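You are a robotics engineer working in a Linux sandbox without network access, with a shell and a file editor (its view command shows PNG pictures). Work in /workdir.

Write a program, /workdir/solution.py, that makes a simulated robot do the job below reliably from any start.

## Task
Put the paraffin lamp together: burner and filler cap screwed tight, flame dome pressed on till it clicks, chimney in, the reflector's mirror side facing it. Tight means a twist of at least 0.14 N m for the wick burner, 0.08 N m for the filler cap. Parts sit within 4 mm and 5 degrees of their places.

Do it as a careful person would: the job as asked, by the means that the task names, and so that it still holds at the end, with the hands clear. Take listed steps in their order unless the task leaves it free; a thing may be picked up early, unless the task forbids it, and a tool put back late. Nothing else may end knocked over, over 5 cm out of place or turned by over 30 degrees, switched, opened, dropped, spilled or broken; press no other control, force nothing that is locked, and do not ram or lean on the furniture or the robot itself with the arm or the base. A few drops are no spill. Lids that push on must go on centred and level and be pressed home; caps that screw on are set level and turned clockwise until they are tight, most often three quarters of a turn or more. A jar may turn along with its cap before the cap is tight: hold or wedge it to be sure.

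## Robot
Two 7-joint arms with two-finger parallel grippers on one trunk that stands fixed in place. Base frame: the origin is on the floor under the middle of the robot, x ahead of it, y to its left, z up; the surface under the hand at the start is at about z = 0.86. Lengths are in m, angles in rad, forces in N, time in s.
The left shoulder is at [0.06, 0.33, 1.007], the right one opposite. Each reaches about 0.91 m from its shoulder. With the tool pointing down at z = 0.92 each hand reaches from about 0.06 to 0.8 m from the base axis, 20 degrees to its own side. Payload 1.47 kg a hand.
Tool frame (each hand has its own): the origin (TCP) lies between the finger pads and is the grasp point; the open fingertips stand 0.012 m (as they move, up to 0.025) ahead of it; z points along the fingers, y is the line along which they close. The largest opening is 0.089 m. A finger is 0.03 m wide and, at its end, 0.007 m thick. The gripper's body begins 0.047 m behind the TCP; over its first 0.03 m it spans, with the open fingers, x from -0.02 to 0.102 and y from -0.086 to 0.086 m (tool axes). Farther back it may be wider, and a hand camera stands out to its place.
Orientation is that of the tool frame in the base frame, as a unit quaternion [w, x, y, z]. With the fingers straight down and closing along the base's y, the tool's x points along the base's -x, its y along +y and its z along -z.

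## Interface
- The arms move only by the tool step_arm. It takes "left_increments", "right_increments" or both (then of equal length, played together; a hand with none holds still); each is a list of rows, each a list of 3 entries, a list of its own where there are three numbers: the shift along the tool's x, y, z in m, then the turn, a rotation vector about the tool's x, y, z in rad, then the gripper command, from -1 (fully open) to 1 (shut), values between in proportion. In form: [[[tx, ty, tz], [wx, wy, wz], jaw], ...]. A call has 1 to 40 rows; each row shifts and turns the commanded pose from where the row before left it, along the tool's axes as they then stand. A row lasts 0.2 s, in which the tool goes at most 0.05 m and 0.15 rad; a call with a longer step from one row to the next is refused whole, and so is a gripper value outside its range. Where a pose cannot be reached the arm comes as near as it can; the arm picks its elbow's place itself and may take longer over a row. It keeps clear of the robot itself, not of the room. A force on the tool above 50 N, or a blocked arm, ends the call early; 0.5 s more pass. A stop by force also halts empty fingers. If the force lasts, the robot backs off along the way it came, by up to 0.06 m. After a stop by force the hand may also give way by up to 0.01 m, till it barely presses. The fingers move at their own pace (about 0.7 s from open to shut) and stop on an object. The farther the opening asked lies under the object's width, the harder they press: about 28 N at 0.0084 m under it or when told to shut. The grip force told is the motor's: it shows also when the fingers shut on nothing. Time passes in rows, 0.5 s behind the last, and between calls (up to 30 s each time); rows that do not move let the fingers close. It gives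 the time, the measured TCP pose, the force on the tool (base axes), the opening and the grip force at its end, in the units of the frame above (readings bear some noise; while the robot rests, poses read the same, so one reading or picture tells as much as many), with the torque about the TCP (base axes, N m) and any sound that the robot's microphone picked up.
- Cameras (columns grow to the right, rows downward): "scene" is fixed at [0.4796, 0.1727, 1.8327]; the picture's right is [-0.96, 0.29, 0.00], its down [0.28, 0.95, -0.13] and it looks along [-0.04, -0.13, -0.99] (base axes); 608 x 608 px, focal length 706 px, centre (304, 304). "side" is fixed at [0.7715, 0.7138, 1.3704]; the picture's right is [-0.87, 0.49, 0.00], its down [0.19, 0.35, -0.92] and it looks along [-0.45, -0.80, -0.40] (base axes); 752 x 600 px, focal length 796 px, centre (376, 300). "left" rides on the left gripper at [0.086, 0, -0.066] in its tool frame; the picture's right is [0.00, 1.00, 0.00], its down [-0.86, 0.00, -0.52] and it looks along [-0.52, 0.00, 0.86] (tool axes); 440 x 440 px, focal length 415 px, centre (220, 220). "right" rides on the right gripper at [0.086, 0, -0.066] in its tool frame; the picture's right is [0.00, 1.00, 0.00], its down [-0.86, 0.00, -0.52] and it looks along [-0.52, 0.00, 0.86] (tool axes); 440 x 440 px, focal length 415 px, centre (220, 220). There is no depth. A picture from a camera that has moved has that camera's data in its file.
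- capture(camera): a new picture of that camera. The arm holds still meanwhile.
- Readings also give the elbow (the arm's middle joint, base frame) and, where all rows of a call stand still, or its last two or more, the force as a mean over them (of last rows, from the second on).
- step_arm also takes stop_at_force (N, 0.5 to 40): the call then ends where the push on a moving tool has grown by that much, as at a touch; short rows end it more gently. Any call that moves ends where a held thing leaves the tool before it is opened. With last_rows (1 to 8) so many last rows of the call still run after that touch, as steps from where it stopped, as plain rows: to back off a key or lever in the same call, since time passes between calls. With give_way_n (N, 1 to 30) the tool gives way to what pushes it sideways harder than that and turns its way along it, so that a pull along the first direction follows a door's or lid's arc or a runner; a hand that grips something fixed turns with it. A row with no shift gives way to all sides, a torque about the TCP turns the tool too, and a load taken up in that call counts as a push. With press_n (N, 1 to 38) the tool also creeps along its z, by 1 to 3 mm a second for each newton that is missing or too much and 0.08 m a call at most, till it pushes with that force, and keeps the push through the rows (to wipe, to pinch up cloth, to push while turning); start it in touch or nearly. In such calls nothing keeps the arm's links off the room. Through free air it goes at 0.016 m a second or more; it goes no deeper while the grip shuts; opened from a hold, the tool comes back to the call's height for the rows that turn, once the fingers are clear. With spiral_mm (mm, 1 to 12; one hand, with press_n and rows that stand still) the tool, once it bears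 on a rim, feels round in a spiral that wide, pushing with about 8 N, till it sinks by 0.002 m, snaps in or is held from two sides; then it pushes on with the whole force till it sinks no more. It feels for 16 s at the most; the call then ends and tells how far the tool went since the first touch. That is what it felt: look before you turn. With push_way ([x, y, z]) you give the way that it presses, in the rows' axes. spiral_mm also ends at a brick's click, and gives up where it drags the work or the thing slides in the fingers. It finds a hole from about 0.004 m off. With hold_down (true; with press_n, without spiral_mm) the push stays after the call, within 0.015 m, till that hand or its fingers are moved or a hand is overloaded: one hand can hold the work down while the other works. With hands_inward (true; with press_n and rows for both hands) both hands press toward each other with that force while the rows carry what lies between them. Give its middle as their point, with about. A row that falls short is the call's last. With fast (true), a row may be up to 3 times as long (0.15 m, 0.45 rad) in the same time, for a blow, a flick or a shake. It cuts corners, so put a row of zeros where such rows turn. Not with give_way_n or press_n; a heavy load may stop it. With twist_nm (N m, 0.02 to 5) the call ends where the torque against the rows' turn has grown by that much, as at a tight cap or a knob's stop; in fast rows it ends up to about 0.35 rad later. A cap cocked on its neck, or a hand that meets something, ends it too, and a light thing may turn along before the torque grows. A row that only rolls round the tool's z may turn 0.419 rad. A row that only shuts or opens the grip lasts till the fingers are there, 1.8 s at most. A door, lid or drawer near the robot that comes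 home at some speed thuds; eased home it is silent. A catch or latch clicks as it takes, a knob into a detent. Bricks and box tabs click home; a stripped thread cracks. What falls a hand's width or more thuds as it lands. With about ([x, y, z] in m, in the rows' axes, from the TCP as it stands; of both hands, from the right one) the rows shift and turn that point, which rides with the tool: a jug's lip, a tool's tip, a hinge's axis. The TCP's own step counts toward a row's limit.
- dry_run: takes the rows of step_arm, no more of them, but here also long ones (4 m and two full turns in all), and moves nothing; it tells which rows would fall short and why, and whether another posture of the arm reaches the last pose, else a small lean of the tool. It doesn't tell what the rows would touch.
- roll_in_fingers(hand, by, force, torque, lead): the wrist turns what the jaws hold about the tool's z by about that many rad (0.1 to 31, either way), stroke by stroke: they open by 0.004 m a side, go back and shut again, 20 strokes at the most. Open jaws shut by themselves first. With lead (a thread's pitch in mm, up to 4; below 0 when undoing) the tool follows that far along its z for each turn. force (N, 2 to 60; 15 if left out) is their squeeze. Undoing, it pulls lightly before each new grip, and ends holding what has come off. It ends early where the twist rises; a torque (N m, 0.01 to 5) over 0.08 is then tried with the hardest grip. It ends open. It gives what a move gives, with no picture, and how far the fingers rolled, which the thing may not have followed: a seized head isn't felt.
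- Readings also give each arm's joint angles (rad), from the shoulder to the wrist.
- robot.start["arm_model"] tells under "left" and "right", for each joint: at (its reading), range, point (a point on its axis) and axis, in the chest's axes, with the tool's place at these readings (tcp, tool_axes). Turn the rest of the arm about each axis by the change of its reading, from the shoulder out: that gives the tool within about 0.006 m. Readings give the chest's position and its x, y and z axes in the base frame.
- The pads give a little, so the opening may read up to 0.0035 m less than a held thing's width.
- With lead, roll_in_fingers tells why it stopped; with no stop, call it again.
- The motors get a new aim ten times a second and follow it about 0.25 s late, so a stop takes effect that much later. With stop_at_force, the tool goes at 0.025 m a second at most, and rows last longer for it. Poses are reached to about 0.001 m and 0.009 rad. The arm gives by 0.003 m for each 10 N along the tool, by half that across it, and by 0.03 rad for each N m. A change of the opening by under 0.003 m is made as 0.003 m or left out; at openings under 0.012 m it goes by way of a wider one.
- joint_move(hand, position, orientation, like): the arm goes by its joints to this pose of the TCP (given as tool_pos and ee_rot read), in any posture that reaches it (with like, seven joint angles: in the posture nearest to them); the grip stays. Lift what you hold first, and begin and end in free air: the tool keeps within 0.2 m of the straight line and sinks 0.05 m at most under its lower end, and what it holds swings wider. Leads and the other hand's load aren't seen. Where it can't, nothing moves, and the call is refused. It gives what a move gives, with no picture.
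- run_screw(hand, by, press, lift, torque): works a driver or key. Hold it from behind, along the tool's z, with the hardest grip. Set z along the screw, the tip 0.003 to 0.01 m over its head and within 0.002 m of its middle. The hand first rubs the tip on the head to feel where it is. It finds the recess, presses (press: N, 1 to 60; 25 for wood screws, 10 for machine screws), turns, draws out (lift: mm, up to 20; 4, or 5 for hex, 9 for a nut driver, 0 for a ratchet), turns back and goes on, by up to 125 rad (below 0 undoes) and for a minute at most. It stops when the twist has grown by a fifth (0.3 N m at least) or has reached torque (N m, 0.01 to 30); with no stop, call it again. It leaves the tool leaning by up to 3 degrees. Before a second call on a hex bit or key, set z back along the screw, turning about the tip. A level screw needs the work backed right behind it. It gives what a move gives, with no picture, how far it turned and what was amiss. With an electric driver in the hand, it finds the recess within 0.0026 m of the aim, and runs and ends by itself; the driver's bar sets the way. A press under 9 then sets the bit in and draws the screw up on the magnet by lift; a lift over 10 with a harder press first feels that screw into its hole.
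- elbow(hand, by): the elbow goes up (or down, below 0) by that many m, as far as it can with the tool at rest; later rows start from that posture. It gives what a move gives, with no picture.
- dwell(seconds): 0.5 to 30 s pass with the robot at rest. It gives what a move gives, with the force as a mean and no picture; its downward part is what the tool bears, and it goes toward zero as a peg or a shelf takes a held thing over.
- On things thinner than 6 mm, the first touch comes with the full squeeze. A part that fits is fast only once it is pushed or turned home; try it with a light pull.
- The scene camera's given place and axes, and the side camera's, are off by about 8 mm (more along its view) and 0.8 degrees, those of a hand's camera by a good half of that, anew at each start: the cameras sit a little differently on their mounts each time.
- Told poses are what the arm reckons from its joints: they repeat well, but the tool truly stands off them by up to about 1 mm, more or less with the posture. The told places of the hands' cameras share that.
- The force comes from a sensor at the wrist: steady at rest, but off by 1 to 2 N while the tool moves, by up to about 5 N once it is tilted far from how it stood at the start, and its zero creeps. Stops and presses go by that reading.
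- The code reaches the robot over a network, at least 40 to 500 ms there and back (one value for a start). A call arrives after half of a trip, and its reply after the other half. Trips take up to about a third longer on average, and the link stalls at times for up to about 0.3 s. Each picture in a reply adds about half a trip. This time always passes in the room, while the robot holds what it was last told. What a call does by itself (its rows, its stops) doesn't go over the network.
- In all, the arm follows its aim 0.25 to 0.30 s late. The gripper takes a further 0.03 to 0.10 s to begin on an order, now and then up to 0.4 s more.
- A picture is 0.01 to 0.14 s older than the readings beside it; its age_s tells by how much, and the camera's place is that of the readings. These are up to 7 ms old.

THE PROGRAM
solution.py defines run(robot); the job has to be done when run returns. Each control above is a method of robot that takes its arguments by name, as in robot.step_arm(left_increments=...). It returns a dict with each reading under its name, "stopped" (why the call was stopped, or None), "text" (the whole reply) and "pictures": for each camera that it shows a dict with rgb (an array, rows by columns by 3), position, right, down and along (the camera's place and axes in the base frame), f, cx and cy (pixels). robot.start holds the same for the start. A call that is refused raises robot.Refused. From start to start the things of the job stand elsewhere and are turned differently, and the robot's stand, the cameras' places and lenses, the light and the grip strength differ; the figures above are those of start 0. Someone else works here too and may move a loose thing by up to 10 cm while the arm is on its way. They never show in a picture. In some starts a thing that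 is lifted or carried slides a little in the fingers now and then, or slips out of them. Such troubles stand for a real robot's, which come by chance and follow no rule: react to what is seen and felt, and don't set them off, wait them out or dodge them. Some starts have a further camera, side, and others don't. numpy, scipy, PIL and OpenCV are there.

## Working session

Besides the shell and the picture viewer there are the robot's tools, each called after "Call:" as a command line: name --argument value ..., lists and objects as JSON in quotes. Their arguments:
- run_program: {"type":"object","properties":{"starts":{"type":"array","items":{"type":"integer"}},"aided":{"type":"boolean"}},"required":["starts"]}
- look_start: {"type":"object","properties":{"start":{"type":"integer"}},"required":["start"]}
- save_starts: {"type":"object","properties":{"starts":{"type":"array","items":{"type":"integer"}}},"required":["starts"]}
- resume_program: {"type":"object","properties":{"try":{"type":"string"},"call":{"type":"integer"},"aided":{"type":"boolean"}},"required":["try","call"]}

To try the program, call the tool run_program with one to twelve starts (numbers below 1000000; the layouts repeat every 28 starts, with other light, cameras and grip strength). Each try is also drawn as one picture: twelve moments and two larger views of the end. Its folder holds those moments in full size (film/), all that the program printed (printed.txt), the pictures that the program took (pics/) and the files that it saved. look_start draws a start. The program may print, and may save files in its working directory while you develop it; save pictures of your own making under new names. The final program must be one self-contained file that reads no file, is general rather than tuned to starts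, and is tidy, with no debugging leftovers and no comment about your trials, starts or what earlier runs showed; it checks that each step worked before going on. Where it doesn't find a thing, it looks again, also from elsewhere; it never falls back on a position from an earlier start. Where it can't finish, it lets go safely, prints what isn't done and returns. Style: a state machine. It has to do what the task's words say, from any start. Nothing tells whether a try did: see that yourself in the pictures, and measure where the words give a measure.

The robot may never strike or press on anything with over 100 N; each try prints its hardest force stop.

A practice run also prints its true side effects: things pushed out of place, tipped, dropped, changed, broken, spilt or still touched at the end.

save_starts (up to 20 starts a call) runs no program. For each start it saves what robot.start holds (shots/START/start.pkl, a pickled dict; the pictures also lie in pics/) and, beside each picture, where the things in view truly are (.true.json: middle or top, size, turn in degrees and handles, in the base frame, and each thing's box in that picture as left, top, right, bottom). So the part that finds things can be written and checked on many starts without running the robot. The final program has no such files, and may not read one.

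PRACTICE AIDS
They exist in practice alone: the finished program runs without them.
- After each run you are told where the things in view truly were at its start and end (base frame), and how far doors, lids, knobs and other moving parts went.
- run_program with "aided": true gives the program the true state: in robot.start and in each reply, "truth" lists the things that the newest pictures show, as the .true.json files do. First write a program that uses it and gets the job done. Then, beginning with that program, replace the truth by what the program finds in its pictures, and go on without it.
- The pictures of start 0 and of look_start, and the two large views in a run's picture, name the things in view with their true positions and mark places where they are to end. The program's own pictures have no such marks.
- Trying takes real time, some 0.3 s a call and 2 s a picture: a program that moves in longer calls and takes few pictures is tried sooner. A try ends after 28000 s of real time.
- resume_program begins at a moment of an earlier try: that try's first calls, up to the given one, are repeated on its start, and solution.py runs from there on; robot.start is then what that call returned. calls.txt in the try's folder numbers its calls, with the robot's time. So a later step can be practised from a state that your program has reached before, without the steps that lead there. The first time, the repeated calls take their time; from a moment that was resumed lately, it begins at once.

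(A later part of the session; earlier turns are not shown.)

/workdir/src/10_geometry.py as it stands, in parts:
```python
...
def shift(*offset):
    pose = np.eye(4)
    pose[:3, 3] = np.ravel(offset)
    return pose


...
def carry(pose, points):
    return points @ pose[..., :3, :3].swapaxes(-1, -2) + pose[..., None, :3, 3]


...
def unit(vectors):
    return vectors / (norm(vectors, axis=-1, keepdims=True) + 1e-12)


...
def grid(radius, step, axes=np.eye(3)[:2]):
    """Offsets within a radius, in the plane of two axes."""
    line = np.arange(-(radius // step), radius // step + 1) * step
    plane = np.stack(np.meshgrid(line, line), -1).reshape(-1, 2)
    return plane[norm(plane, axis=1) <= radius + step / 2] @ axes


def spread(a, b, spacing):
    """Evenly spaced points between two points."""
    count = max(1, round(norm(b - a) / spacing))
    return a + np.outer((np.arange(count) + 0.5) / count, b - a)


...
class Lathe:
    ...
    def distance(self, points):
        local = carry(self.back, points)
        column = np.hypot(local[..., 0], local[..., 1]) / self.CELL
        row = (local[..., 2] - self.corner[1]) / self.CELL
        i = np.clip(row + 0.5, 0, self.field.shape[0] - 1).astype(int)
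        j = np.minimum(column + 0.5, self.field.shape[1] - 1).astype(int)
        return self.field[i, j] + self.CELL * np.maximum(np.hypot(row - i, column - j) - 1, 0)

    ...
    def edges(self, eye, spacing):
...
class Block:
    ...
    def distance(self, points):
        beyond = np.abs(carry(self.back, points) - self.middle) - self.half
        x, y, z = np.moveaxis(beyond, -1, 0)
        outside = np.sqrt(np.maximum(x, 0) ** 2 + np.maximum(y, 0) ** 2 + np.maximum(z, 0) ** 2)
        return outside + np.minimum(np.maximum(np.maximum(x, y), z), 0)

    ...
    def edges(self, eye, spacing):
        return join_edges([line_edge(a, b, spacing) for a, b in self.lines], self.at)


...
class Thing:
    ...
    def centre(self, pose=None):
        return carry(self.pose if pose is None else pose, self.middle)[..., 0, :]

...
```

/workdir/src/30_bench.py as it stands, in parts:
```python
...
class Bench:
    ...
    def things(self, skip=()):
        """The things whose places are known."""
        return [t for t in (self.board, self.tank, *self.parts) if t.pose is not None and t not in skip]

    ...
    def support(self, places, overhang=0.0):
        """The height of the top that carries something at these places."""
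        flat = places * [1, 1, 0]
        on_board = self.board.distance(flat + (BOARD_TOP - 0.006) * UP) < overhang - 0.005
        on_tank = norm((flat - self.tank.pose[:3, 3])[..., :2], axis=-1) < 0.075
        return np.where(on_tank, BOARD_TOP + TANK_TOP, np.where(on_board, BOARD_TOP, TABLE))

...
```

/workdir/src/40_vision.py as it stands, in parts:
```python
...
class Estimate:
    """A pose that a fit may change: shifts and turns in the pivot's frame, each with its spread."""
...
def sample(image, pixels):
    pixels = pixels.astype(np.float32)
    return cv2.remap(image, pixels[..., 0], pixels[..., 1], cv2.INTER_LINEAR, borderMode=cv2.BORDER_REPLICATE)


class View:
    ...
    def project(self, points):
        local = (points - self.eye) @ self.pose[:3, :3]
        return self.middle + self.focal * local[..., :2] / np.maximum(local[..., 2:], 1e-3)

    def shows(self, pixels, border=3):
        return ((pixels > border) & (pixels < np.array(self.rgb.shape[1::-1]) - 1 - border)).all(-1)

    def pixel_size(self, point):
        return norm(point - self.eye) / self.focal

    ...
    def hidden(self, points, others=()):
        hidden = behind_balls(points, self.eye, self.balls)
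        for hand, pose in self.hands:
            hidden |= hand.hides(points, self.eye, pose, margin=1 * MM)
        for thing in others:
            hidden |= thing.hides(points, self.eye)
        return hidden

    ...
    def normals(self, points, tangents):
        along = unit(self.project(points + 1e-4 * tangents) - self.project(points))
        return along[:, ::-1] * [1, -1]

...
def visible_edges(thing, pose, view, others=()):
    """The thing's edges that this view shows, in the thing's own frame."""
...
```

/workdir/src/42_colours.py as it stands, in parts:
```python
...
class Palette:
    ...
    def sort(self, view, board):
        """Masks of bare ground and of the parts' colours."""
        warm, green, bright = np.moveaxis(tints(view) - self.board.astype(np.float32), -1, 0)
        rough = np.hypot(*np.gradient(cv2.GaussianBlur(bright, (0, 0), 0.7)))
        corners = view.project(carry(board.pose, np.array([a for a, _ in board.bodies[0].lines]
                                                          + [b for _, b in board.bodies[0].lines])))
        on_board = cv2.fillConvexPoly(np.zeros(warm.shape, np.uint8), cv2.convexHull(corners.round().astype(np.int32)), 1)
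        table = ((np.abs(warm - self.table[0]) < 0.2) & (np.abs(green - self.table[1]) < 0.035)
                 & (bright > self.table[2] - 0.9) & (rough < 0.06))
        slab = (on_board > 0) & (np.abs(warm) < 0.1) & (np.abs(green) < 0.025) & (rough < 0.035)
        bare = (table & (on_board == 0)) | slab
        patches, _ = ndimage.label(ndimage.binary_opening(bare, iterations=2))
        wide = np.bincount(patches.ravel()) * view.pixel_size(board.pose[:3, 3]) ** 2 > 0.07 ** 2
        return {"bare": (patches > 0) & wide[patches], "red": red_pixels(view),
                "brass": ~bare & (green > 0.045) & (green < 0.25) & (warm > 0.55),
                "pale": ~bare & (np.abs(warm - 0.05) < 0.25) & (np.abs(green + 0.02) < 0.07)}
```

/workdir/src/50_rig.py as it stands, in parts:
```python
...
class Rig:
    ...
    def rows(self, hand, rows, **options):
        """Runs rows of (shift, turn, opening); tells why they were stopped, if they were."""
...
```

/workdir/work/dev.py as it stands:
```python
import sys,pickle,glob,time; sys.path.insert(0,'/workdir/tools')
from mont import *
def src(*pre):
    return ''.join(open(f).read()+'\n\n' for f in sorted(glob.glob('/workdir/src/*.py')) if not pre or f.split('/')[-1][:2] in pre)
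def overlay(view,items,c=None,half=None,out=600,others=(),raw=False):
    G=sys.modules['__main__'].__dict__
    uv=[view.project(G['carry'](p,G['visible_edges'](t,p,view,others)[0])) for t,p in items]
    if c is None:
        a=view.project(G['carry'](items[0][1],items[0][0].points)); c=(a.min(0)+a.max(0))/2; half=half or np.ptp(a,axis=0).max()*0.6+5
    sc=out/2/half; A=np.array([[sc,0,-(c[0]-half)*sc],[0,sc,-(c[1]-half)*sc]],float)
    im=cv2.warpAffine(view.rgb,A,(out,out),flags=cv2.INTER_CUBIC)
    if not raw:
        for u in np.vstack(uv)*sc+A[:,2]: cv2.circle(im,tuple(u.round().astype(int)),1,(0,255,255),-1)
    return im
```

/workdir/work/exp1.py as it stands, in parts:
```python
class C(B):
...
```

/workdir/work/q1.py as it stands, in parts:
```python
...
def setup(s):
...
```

```bash
cd /workdir && python - <<'E'
def sub(f,a,b):
    s=open(f).read(); assert s.count(a)==1,(f,a,s.count(a)); open(f,'w').write(s.replace(a,b))
f='src/42_colours.py'
s=open(f).read()
a=s.index('        corners = view.project'); b=s.index('        table = ((np.abs')
s=s[:a]+'''        pixels = np.indices(warm.shape)[::-1].reshape(2, -1).T
        on_board = (board.distance(view.ground(pixels, BOARD_TOP)) < 2 * MM).reshape(warm.shape)
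'''+s[b:]
s=s.replace('slab = (on_board > 0) &','slab = on_board &').replace('(table & (on_board == 0)) | slab','(table & ~on_board) | slab')
open(f,'w').write(s)
E
cat > src/45_search.py <<'E'
Guess = namedtuple("Guess", "pose offsets step sigma axes", defaults=[np.eye(4)])
Sighting = namedtuple("Sighting", "evidence agreement pose")

FLAT = [0.01, 0.01, 0.3 * MM, 0, 0, 0.1]
FREE = [4 * MM, 4 * MM, 3 * MM, 0.15, 0.15, 0.15]


def edge_votes(thing, pose, views, offsets=np.zeros((1, 3)), tolerance=0.0, others=None):
    """For each offset of the pose: how much of the thing's edges the pictures show, and how much they could."""
    total, count = np.zeros((2, len(offsets)))
    for view in views:
        size = view.pixel_size(thing.centre(pose))
        blur = int(np.clip(2 ** np.round(np.log2(tolerance / size + 0.1)), 1, 8))
        if others is None:
            points, tangents = thing.edges(pose, view.eye, (2 + blur) * size)
        else:
            points, tangents = visible_edges(thing, pose, view, others)
        if not len(points):
            continue
        points = carry(pose, points)
        x, y = view.normals(points, tangents @ pose[:3, :3].T).T
        pixels = view.project(points + offsets[:, None])
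        grain, shown = sample(view.grain(blur), pixels), view.shows(pixels)
        total += (shown * (grain[..., 0] * (x * x - y * y) + grain[..., 1] * 2 * x * y)).sum(1)
        count += shown.sum(1)
    return total, count + 10


def sighting(thing, pose, views, others=()):
    """Agreement is the share of the edges that show; evidence also grows with their number."""
    (total,), (count,) = edge_votes(thing, pose, views, others=others)
    return Sighting(total / np.sqrt(count), total / count, pose)


def locate(thing, guesses, views, others=(), keep=4):
    """The best sighting near any of the guesses: each is tried at its offsets, the best few are fitted."""
    found = []
    for guess in guesses:
        total, count = edge_votes(thing, guess.pose, views, guess.offsets, guess.step)
        scores = total / np.sqrt(count)
        found.append((scores.max(), shift(guess.offsets[scores.argmax()]) @ guess.pose, guess))
    sightings = []
    for _, pose, guess in sorted(found, key=lambda entry: -entry[0])[:keep]:
        estimate = Estimate(guess.sigma, pose, shift(thing.centre(pose) - guess.axes[:3, 3]) @ guess.axes)
        fit({thing: estimate}, views, others)
        sightings.append(sighting(thing, estimate.pose, views, others))
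    return max(sightings, key=lambda seen: seen.evidence)


def resting_guesses(part, place, bench, radius, step):
    """Every way in which the part can rest near a place."""
    guesses = []
    for height in np.unique(bench.support(place + grid(radius + 0.01, 0.005))):
        for rest in part.rests:
            sigma = FLAT if abs(rest[2, 2]) > 0.999 else FREE
            guesses.append(Guess(shift(place[0], place[1], height) @ rest, grid(radius, step), step, sigma))
    return guesses


def patches(part, view, mask, bench):
    """Places where the view shows a patch of the part's colour and size that no known thing explains."""
    ground = bench.clutter.CORNER + 0.003 * np.moveaxis(np.mgrid[:330, :530, 7:8], 0, -1)[:, :, 0]
    pixels = view.project(ground)
    colour = sample(mask.astype(np.float32), pixels) * view.shows(pixels)
    near, around = (cv2.GaussianBlur(colour, (0, 0), share * part.size / 0.003) for share in (0.3, 0.9))
    contrast = (near - around) * (ground[..., 0] > bench.clutter.edge)
    peaks = (contrast == ndimage.maximum_filter(contrast, 9)) & (contrast > 0.04)
    found = []
    for pixel, place, strength in zip(pixels[peaks], ground[peaks], contrast[peaks]):
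        place = view.ground(pixel, bench.support(place) + 0.015)[0]
        ray = spread(place, place + 0.17 * unit(view.eye - place), 2 * MM)
        if not view.hidden(place[None])[0] and all(t.distance(ray).min() > 2 * MM for t in bench.things([part])):
            found.append((strength, place))
    return sorted(found, key=lambda patch: -patch[0])
E
cd work; cat > q2.py <<'E'
from q1 import *
for s in eval(sys.argv[1]):
    b,rig,v,m=setup(s); T={p:p.pose for p in b.parts}
    for p in b.parts[:4]: p.pose=None
    for k in (0,3,1,2):
        p=b.parts[k]; t0=time.time(); C=patches(p,v,m[p.colour],b); rows=[]
        for st,pl in C[:8]:
            S=locate(p,resting_guesses(p,pl,b,p.radius*.5+.004,.003),[v],b.things(),keep=2)
            pts=carry(S.pose,p.points); col=sample(m[p.colour].astype(np.float32),v.project(pts)[None]).mean()
            e=norm((p.centre(S.pose)-p.centre(T[p]))[:2]); e0=norm((pl-p.centre(T[p]))[:2])
            rows.append('%s%.2f/%.2f/%.1f/%.2f'%('*' if e<.012 else '+' if e0<.04 else ' ',st,S.agreement,S.evidence,col))
        hid=v.hidden(p.centre(T[p])[None])[0] or not v.shows(v.project(p.centre(T[p])))
        print('%2d'%s,p.name[-6:],'H' if hid else ' ',len(C),' '.join(rows[:6]),'%.1fs'%(time.time()-t0))
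        p.pose=T[p]
E
export OMP_NUM_THREADS=1; (python q2.py "starts()[:14]" > a.txt 2>&1 &) ;  timeout 550 python q2.py "starts()[14:]" > b.txt 2>&1; sleep 15; cat a.txt b.txt | sort -k2,2 -k1,1n | cut -c1-125
```

```text
 0 burner   5 *0.54/0.69/9.1/0.57  0.45/0.32/3.8/0.86  0.44/0.30/3.8/0.97  0.41/0.34/4.4/0.87  0.28/0.25/3.3/0.20 0.8s
 1 burner   3 *0.48/0.74/10.0/0.50  0.43/0.73/6.5/0.88  0.28/0.29/3.9/0.14 0.7s
 2 burner   5  0.42/0.23/3.0/0.69  0.42/0.28/3.5/0.80  0.41/0.26/3.3/0.87 *0.38/0.65/8.9/0.35  0.27/0.28/3.4/0.15 0.9s
 4 burner   4 *0.58/0.62/8.1/0.64  0.55/0.53/5.0/0.98  0.28/0.23/2.8/0.16  0.08/0.14/1.8/0.06 0.7s
 5 burner   6 *0.44/0.71/8.7/0.37  0.41/0.31/3.7/0.88  0.40/0.15/1.8/0.93  0.40/0.21/2.6/0.73  0.39/0.26/3.1/0.83  0.31/0.26/
 6 burner   7 *0.53/0.69/8.6/0.62  0.40/0.22/2.8/0.68  0.40/0.29/3.5/0.85  0.39/0.35/4.4/0.85  0.39/0.16/2.0/0.80  0.23/0.29/
 7 burner   7  0.41/0.17/2.0/0.56  0.40/0.22/2.4/0.81  0.39/0.15/1.6/0.76 *0.39/0.69/8.1/0.34  0.38/0.22/2.4/0.76  0.23/0.27/
 8 burner   6 *0.56/0.69/9.5/0.62  0.41/0.27/3.6/0.83  0.40/0.17/2.0/0.91  0.39/0.20/2.7/0.80  0.39/0.25/3.1/0.83  0.26/0.19/
 9 burner   6 *0.48/0.68/8.0/0.34  0.41/0.27/3.1/0.89  0.40/0.28/3.2/0.86  0.39/0.30/3.5/0.81  0.39/0.34/4.0/0.81  0.21/0.25/
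10 burner   6 *0.44/0.49/6.5/0.37  0.41/0.29/3.7/0.86  0.40/0.30/3.9/0.86  0.39/0.29/3.7/0.79  0.38/0.32/4.1/0.89  0.29/0.22/
11 burner   6 *0.54/0.70/9.6/0.59  0.41/0.31/4.2/0.88  0.40/0.13/1.7/0.89  0.39/0.26/3.5/0.83  0.39/0.23/3.2/0.69  0.26/0.19/
12 burner   6 *0.48/0.47/5.5/0.45  0.41/0.30/3.5/1.00  0.40/0.17/2.0/0.92  0.39/0.28/3.3/0.99  0.39/0.33/3.7/0.91  0.27/0.35/
13 burner   3 *0.47/0.68/8.4/0.47  0.45/0.67/5.6/0.90  0.29/0.24/2.7/0.17 0.7s
14 burner   3 *0.56/0.74/9.9/0.63  0.44/0.70/6.3/0.89  0.30/0.15/1.9/0.18 0.7s
15 burner   2 *0.37/0.64/9.0/0.42  0.30/0.21/2.5/0.17 0.6s
16 burner   6 *0.43/0.68/8.3/0.40  0.41/0.24/2.9/0.85  0.40/0.14/1.7/0.88  0.39/0.23/2.5/0.80  0.39/0.24/2.8/0.80  0.14/0.29/
17 burner   5  0.40/0.29/3.6/0.89  0.39/0.37/4.7/0.88 *0.39/0.73/9.2/0.35  0.26/0.31/4.1/0.18  0.04/0.17/2.1/0.01 0.9s
18 burner   10 +0.61/0.27/2.5/0.54  0.42/0.22/2.2/0.85  0.41/0.28/2.9/1.00  0.41/0.22/2.3/0.56  0.39/0.35/3.9/0.31  0.37/0.26
19 burner   6 *0.48/0.60/7.6/0.48  0.41/0.25/3.0/0.79  0.40/0.24/2.8/0.68  0.39/0.27/3.1/0.80  0.39/0.24/2.9/0.80  0.19/0.19/
20 burner   5 *0.55/0.71/8.8/0.53  0.48/0.49/4.9/0.96  0.47/0.46/5.1/0.90  0.44/0.33/4.2/0.88  0.24/0.20/2.6/0.11 0.9s
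21 burner   6 +0.61/0.32/3.8/0.54  0.44/0.24/2.6/0.83  0.42/0.29/3.4/0.98  0.40/0.33/4.0/0.89  0.38/0.24/2.7/0.83  0.26/0.33/
22 burner   3  0.62/0.29/3.7/0.78 *0.56/0.67/9.0/0.59  0.26/0.24/3.2/0.18 0.6s
23 burner   4 *0.56/0.77/10.1/0.57  0.52/0.25/2.9/0.77  0.50/0.31/3.8/0.98  0.27/0.21/2.8/0.18 0.6s
24 burner   3  0.54/0.23/2.6/0.50 *0.51/0.63/7.9/0.52  0.26/0.34/4.1/0.16 0.6s
25 burner   6 *0.49/0.59/7.8/0.48  0.41/0.24/2.8/0.75  0.40/0.26/3.2/0.86  0.39/0.32/4.0/0.88  0.39/0.30/3.7/0.83  0.22/0.18/
26 burner   3 *0.51/0.64/8.0/0.55  0.32/0.13/1.7/0.16  0.12/0.45/3.5/0.78 0.6s
27 burner   5 *0.51/0.75/9.9/0.56  0.50/0.28/3.6/0.98  0.47/0.38/5.0/0.89  0.45/0.28/3.6/0.97  0.29/0.23/2.4/0.12 1.0s
31 burner   6 *0.59/0.70/9.0/0.72  0.40/0.31/4.0/0.89  0.39/0.24/3.1/0.71  0.39/0.37/4.7/0.91  0.37/0.29/3.4/0.91  0.27/0.20/
 0 e dome   48 *0.57/0.50/4.2/0.81  0.55/0.56/5.1/0.28  0.43/0.40/3.7/0.85  0.42/0.39/3.6/0.76  0.42/0.36/3.3/0.89  0.41/0.29
 1 e dome   39 *0.58/0.66/6.0/0.92  0.56/0.67/5.9/0.40  0.40/0.23/2.2/0.70  0.40/0.52/5.4/0.29  0.39/0.59/4.6/0.89  0.37/0.39
 2 e dome   47 *0.58/0.48/3.9/0.85  0.45/0.18/1.4/0.52  0.44/0.35/3.3/0.87  0.44/0.42/3.8/0.73  0.43/0.69/6.0/0.21  0.42/0.05
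 4 e dome   49 *0.60/0.27/2.3/0.83  0.58/0.44/3.4/0.89  0.54/0.57/4.7/0.29  0.51/0.47/3.7/0.90  0.51/0.25/1.7/0.95  0.51/0.42
 5 e dome   64 *0.51/0.54/4.3/0.72  0.51/0.25/2.0/0.78  0.50/0.30/2.5/0.86  0.49/0.37/3.3/0.60  0.48/0.61/4.4/0.86  0.48/0.44
 6 e dome   53 *0.57/0.61/5.2/0.93  0.54/0.44/3.5/0.94  0.51/0.63/5.3/0.27  0.48/0.19/1.5/0.95  0.42/0.35/3.0/0.88  0.42/0.37
 7 e dome   71 *0.66/0.58/4.2/0.72  0.57/0.27/2.1/0.71  0.57/0.19/0.9/0.94  0.56/0.51/3.9/0.89  0.52/0.56/4.2/0.79  0.48/0.35
 8 e dome   33 *0.56/0.52/4.9/0.85  0.56/0.27/2.8/0.67  0.51/0.65/6.1/0.21  0.46/0.18/1.6/0.79  0.41/0.37/3.5/0.71  0.38/0.34
 9 e dome   63  0.60/0.35/2.9/0.77 *0.55/0.62/4.8/0.73  0.54/0.20/1.4/0.87  0.52/0.60/4.1/0.99  0.49/0.30/2.5/0.34  0.47/0.56
10 e dome   46 *0.66/0.66/5.7/0.75  0.53/0.68/5.8/0.33  0.47/0.41/3.8/0.79  0.46/0.32/2.8/0.71  0.41/0.33/3.0/0.83  0.41/0.32
11 e dome   43 *0.66/0.55/4.9/0.67  0.51/0.67/6.0/0.25  0.49/0.25/1.9/0.82  0.48/0.52/4.1/1.00  0.46/0.14/1.2/0.29  0.45/0.47
12 e dome   51  0.59/0.55/3.9/0.97 *0.53/0.46/3.7/0.81  0.51/0.53/4.2/0.17  0.50/0.33/2.9/0.66  0.48/0.37/3.2/0.70  0.42/0.38
13 e dome   56 *0.66/0.62/5.1/0.75  0.47/0.29/2.5/1.00  0.46/0.38/3.5/0.69  0.43/0.39/3.2/0.93  0.43/0.56/4.6/0.24  0.41/0.47
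14 e dome   34 *0.57/0.63/5.8/0.96  0.54/0.62/5.5/0.25  0.26/0.43/3.2/0.91  0.25/0.39/4.0/0.07  0.20/0.68/5.3/0.07  0.19/0.44
15 e dome   25 *0.57/0.65/6.0/0.85  0.57/0.63/5.5/0.34  0.39/0.19/1.7/0.67  0.36/0.37/3.6/0.81  0.36/0.40/4.0/0.78  0.19/0.46
16 e dome   69 *0.53/0.61/5.1/0.69  0.49/0.62/4.9/0.23  0.42/0.20/1.8/0.47  0.41/0.21/1.7/1.00  0.41/0.34/2.6/0.76  0.41/0.28
17 e dome   41  0.60/0.22/1.7/0.71 *0.60/0.42/3.6/0.76  0.50/0.66/5.4/0.30  0.45/0.22/1.7/0.96  0.45/0.25/2.1/0.50  0.44/0.24
18 e dome   91  0.55/0.46/3.4/0.75 *0.55/0.35/2.7/0.56  0.54/0.31/2.0/0.71 +0.53/0.22/1.6/0.46  0.52/0.12/0.9/0.54  0.51/0.55
19 e dome   63 *0.55/0.58/4.7/0.81 *0.49/0.39/3.3/0.78  0.46/0.59/4.7/0.27  0.44/0.36/2.9/0.54  0.43/0.22/1.8/0.91  0.41/0.35
20 e dome   57  0.59/0.48/3.4/0.64 *0.58/0.67/5.7/0.97  0.52/0.39/3.4/0.88  0.52/0.43/3.8/0.91  0.52/0.55/4.7/0.23  0.49/0.46
21 e dome   68 *0.66/0.64/5.0/0.77  0.59/0.41/3.4/0.59  0.51/0.51/4.2/0.20  0.46/0.42/3.8/0.37  0.43/0.27/2.1/0.98  0.42/0.35
22 e dome   34 *0.52/0.44/3.6/0.81  0.51/0.67/5.8/0.31  0.43/0.08/0.7/1.00  0.41/0.11/0.9/0.76  0.40/0.09/0.7/0.98  0.34/0.08
23 e dome   47  0.55/0.48/3.9/0.98  0.53/0.18/1.4/0.98  0.52/0.25/1.9/0.73  0.52/0.63/5.2/0.32 *0.51/0.62/5.2/0.81  0.43/0.23
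24 e dome   44 *0.56/0.60/5.2/0.96  0.52/0.58/4.9/0.24  0.50/0.38/2.8/0.37  0.40/0.36/3.0/0.15  0.39/0.29/1.8/0.30  0.38/0.19
25 e dome   53 *0.59/0.66/5.4/0.76  0.58/0.50/3.3/1.00  0.49/0.54/4.8/0.18  0.42/0.36/3.1/0.78  0.41/0.24/1.7/0.73  0.41/0.29
26 e dome   38 *0.49/0.59/5.0/0.98  0.43/0.59/4.8/0.17  0.42/0.36/3.4/0.57  0.39/0.32/2.8/0.52  0.37/0.42/3.7/0.78  0.37/0.42
27 e dome   36  0.55/0.66/5.6/0.32  0.52/0.35/2.8/0.78 *0.51/0.63/5.4/0.72  0.42/0.31/2.9/0.88  0.41/0.27/2.4/0.82  0.34/0.45
31 e dome   59 *0.62/0.43/3.7/0.55  0.55/0.29/2.4/0.67  0.53/0.51/4.3/0.23  0.46/0.36/3.0/0.42  0.45/0.37/3.4/0.80  0.44/0.40
 0 er cap   8 *0.58/0.63/5.0/0.88  0.42/0.24/1.5/0.94  0.39/0.22/1.7/0.99  0.39/0.28/2.2/0.83  0.36/0.36/2.9/0.90  0.24/0.08/
 1 er cap   6 *0.62/0.67/5.7/0.74  0.58/0.33/2.1/1.00  0.54/0.36/2.7/0.82  0.49/0.22/1.8/0.88  0.06/0.32/2.8/0.00  0.04/0.46/
 2 er cap   14 *0.62/0.66/5.5/0.76  0.40/0.22/1.6/0.89  0.40/0.27/2.1/0.94  0.38/0.42/3.4/0.86  0.33/0.14/1.0/0.92  0.32/0.46
 4 er cap   8 *0.62/0.57/4.6/0.75  0.50/0.26/1.8/0.98  0.15/0.12/0.9/0.14  0.14/0.15/1.1/0.06  0.12/0.22/1.6/0.16  0.11/0.34/
 5 er cap   9 *0.62/0.52/3.9/0.79  0.39/0.27/2.0/0.98  0.39/0.20/1.4/0.85  0.39/0.40/2.9/0.94  0.38/0.34/2.2/0.83  0.26/0.26/
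 6 er cap   12 *0.59/0.63/4.9/0.69  0.39/0.22/1.7/0.97  0.39/0.41/3.1/0.81  0.39/0.39/3.1/0.78  0.38/0.20/1.5/0.95  0.26/0.37
 7 er cap   12 *0.57/0.58/4.1/0.59  0.39/0.27/1.9/0.74  0.39/0.22/1.5/0.83  0.38/0.23/1.5/0.84  0.38/0.19/1.3/0.90  0.26/0.20
 8 er cap   7 *0.61/0.61/5.4/0.70  0.40/0.28/2.3/0.81  0.39/0.41/3.4/0.83  0.38/0.32/2.6/0.78  0.38/0.16/1.2/0.94  0.26/0.42/
 9 er cap   7 *0.44/0.59/4.1/0.46  0.40/0.24/1.7/0.97  0.39/0.38/2.7/0.89  0.38/0.22/1.5/0.85  0.38/0.21/1.4/0.92  0.26/0.39/
10 er cap   8 *0.62/0.54/4.3/0.83  0.40/0.23/1.8/0.96  0.39/0.26/2.0/0.92  0.38/0.37/2.9/0.92  0.37/0.38/3.0/1.00  0.27/0.10/
11 er cap   8 *0.60/0.57/4.9/0.73  0.40/0.29/2.4/0.85  0.39/0.19/1.5/0.93  0.38/0.42/3.5/0.86  0.38/0.37/3.1/0.81  0.25/0.13/
12 er cap   8 *0.60/0.65/4.7/0.78  0.40/0.26/1.8/0.85  0.39/0.22/1.4/0.95  0.38/0.41/3.0/0.98  0.36/0.34/2.4/0.89  0.25/0.09/
13 er cap   6 *0.62/0.58/4.5/0.80  0.57/0.48/3.5/1.00  0.51/0.33/2.3/0.86  0.11/0.36/2.8/0.03  0.11/0.08/0.5/0.03  0.07/0.10/
14 er cap   3 *0.63/0.48/4.0/0.83  0.60/0.34/2.1/0.98  0.08/0.00/0.0/0.05 0.2s
15 er cap   1 *0.63/0.66/5.4/0.76 0.1s
16 er cap   10  0.39/0.37/2.7/0.75  0.38/0.23/1.7/0.95  0.38/0.37/2.7/0.84  0.38/0.28/2.0/0.82 *0.30/0.56/4.1/0.46  0.25/0.35
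17 er cap   10 *0.60/0.61/4.8/0.76  0.39/0.27/1.8/1.00  0.38/0.17/1.2/1.00  0.26/0.17/1.1/0.99  0.24/0.15/1.2/1.00  0.09/0.19
18 er cap   14 *0.58/0.22/1.4/0.76  0.54/0.31/2.1/0.79  0.50/0.20/1.4/0.26  0.40/0.21/1.3/0.79  0.40/0.18/1.1/0.94  0.39/0.36
19 er cap   10 *0.41/0.57/4.3/0.64  0.39/0.20/1.4/0.88  0.39/0.28/2.0/0.84  0.39/0.24/1.7/0.95  0.38/0.23/1.5/0.89  0.26/0.20
20 er cap   9 *0.51/0.44/3.4/0.76  0.49/0.52/3.9/0.95  0.46/0.51/3.6/0.97  0.40/0.44/3.4/0.99  0.26/0.29/2.2/0.91  0.24/0.07/
21 er cap   9 *0.60/0.45/3.3/0.70  0.43/0.19/1.3/0.99  0.40/0.25/1.6/0.99  0.39/0.34/2.5/0.98  0.34/0.35/2.3/0.92  0.07/0.19/
22 er cap   5 *0.61/0.68/5.7/0.79  0.48/0.42/3.1/0.81  0.46/0.31/1.8/1.00  0.41/0.27/2.1/0.79  0.04/0.61/4.9/0.03 0.2s
23 er cap   10 *0.62/0.68/5.4/0.80  0.41/0.23/1.7/0.95  0.41/0.46/3.1/0.88  0.40/0.29/2.2/0.94  0.39/0.31/2.4/0.84  0.25/0.07
24 er cap   5 *0.60/0.61/4.8/0.72  0.49/0.38/2.4/0.95  0.47/0.13/0.9/0.76  0.06/0.35/2.8/0.03  0.05/0.52/3.8/0.02 0.3s
25 er cap   7 *0.45/0.53/4.2/0.70  0.39/0.25/1.9/0.98  0.39/0.31/2.4/0.86  0.38/0.32/2.5/0.94  0.38/0.18/1.4/0.96  0.25/0.24/
26 er cap   7 *0.65/0.45/3.5/0.87  0.30/0.36/2.3/0.84  0.08/0.11/0.8/0.05  0.06/0.57/4.2/0.06  0.06/0.17/1.2/0.20  0.06/0.15/
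27 er cap   7 *0.62/0.56/4.5/0.84  0.44/0.18/1.4/0.97  0.40/0.34/2.8/0.94  0.39/0.25/1.7/0.99  0.38/0.40/3.3/1.00  0.25/0.05/
31 er cap   11 *0.61/0.54/4.3/0.76  0.39/0.48/3.8/0.98  0.39/0.21/1.7/0.99  0.39/0.44/3.5/0.98  0.32/0.44/3.5/0.94  0.32/0.14
 0 himney   18  0.62/0.25/3.0/0.27  0.61/0.44/4.6/0.29  0.46/0.08/0.9/0.18 *0.42/0.63/8.0/0.68  0.27/0.32/4.4/0.06  0.24/0.31
 1 himney   16  0.56/0.37/4.1/0.28  0.46/0.31/4.1/0.24  0.27/0.15/2.1/0.03  0.27/0.34/5.0/0.07  0.25/0.55/3.3/0.59 *0.23/0.53
 2 himney   24  0.62/0.42/4.3/0.30 *0.58/0.51/6.7/0.84  0.50/0.21/2.6/0.24  0.42/0.09/0.8/1.00  0.41/0.13/1.3/0.57  0.38/0.24
 4 himney   19  0.57/0.43/4.3/0.71  0.53/0.13/1.7/0.29  0.50/0.21/2.7/0.48  0.45/0.46/2.9/0.51  0.43/0.15/1.5/0.19 *0.40/0.42
 5 himney   30  0.63/0.36/3.1/0.55  0.59/0.27/2.7/0.39 *0.58/0.48/6.0/0.70  0.56/0.45/3.9/0.97  0.55/0.46/4.0/0.95 *0.49/0.50
 6 himney H 16  0.61/0.25/3.0/0.32  0.56/0.24/3.0/0.28  0.55/0.36/3.6/0.46  0.54/0.25/3.0/0.26  0.40/0.18/1.7/0.86  0.38/0.16
 7 himney   34 *0.59/0.49/6.0/0.86  0.53/0.31/2.8/0.37  0.53/0.21/2.4/0.22  0.53/0.23/2.4/0.30  0.51/0.53/5.1/0.38  0.50/0.31
 8 himney   16  0.56/0.47/4.7/0.31  0.50/0.33/3.8/0.35  0.50/0.46/3.7/0.92  0.45/0.27/3.7/0.27 *0.35/0.70/8.7/0.56  0.24/0.27
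 9 himney   32  0.63/0.40/3.6/0.29  0.60/0.33/3.3/0.28 *0.58/0.60/7.2/0.86  0.50/0.34/3.2/0.48  0.49/0.31/3.7/0.77  0.47/0.16
10 himney   21  0.63/0.35/3.6/0.28  0.62/0.52/4.9/0.39  0.43/0.26/3.4/0.00 *0.26/0.70/8.6/0.71  0.25/0.26/3.6/0.09  0.20/0.27
11 himney   19  0.64/0.44/4.5/0.35  0.60/0.34/3.8/0.26 *0.53/0.59/8.0/0.63  0.51/0.20/1.8/0.72  0.49/0.22/2.4/0.61  0.41/0.14
12 himney   30  0.63/0.25/2.9/0.49 *0.58/0.59/6.7/0.83  0.56/0.32/3.1/0.16  0.51/0.17/2.1/0.44  0.51/0.57/4.9/0.76  0.49/0.23
13 himney   26 *0.58/0.58/7.3/0.86  0.56/0.24/2.9/0.41  0.53/0.59/5.6/0.95  0.49/0.23/2.9/0.75  0.43/0.53/5.6/0.77  0.42/0.21
14 himney   20 *0.58/0.53/7.2/0.87  0.50/0.18/2.3/0.40  0.25/0.26/3.7/0.08  0.20/0.45/4.1/0.98  0.20/0.27/3.0/1.00  0.15/-0.0
15 himney   10  0.59/0.31/3.4/0.28 *0.57/0.45/5.1/0.83  0.47/0.28/3.1/0.34  0.29/0.26/3.7/0.07  0.13/0.13/1.6/0.17  0.10/0.21
16 himney   34  0.60/0.47/4.4/0.29  0.60/0.35/3.5/0.27 *0.39/0.36/4.7/0.44  0.37/0.25/3.2/0.26  0.31/0.30/2.8/0.90  0.31/0.25
17 himney   19  0.62/0.38/3.7/0.31  0.57/0.27/3.4/0.28  0.52/0.35/3.8/0.59  0.51/0.40/3.7/0.97  0.43/0.21/2.6/0.00  0.43/0.55
18 himney   40  0.64/0.47/3.7/0.33  0.59/0.20/2.1/0.58 *0.57/0.53/5.8/0.87  0.48/0.37/3.4/0.41  0.45/0.38/3.9/0.88  0.44/0.20
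19 himney   25  0.61/0.32/3.2/0.27  0.60/0.42/4.0/0.28  0.47/0.13/1.3/0.47  0.44/0.17/2.0/0.18  0.42/0.39/2.7/0.73  0.40/0.28
20 himney   28  0.57/0.41/4.0/0.28  0.56/0.45/3.7/0.85  0.47/0.31/3.8/0.32  0.35/0.42/3.1/0.77  0.35/0.58/4.6/0.40 *0.28/0.57
21 himney   29  0.62/0.26/2.6/0.32 *0.58/0.57/6.9/0.84  0.57/0.27/3.2/0.28  0.49/0.25/3.1/0.79  0.45/0.25/2.6/0.73  0.43/0.34
22 himney   16  0.58/0.08/0.9/0.47 *0.58/0.56/7.8/0.85  0.52/0.15/1.8/0.12 *0.49/0.26/3.6/0.82  0.23/0.22/3.1/0.08  0.22/0.31
23 himney   22  0.55/0.35/4.4/0.30  0.53/0.36/3.6/0.63  0.41/0.18/2.3/0.10 *0.39/0.73/8.0/0.68  0.35/0.43/3.5/0.28  0.28/0.25
24 himney   20  0.59/0.30/3.8/0.28 *0.54/0.40/4.6/0.83  0.49/0.31/3.3/0.38  0.28/0.39/3.1/0.08  0.25/0.31/4.2/0.07  0.20/0.36
25 himney   26  0.62/0.23/2.9/0.28  0.61/0.47/4.4/0.31  0.50/0.51/3.7/0.60  0.48/0.20/2.6/0.04 *0.31/0.59/7.4/0.65  0.22/0.25
26 himney   20  0.59/0.39/3.9/0.28 *0.58/0.55/6.9/0.86 *0.50/0.27/3.4/0.82  0.49/0.15/1.8/0.27  0.29/0.41/4.1/0.15  0.22/0.31
27 himney   18  0.62/0.38/3.8/0.28  0.44/0.56/5.0/0.26  0.40/0.18/2.2/0.19 *0.31/0.70/8.8/0.73  0.26/0.33/4.6/0.07  0.23/0.29
31 himney   28  0.64/0.45/4.2/0.49  0.49/0.27/3.4/0.27 *0.49/0.67/8.5/0.91  0.45/0.35/3.6/0.97  0.44/0.35/3.6/0.98 *0.42/0.61
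```

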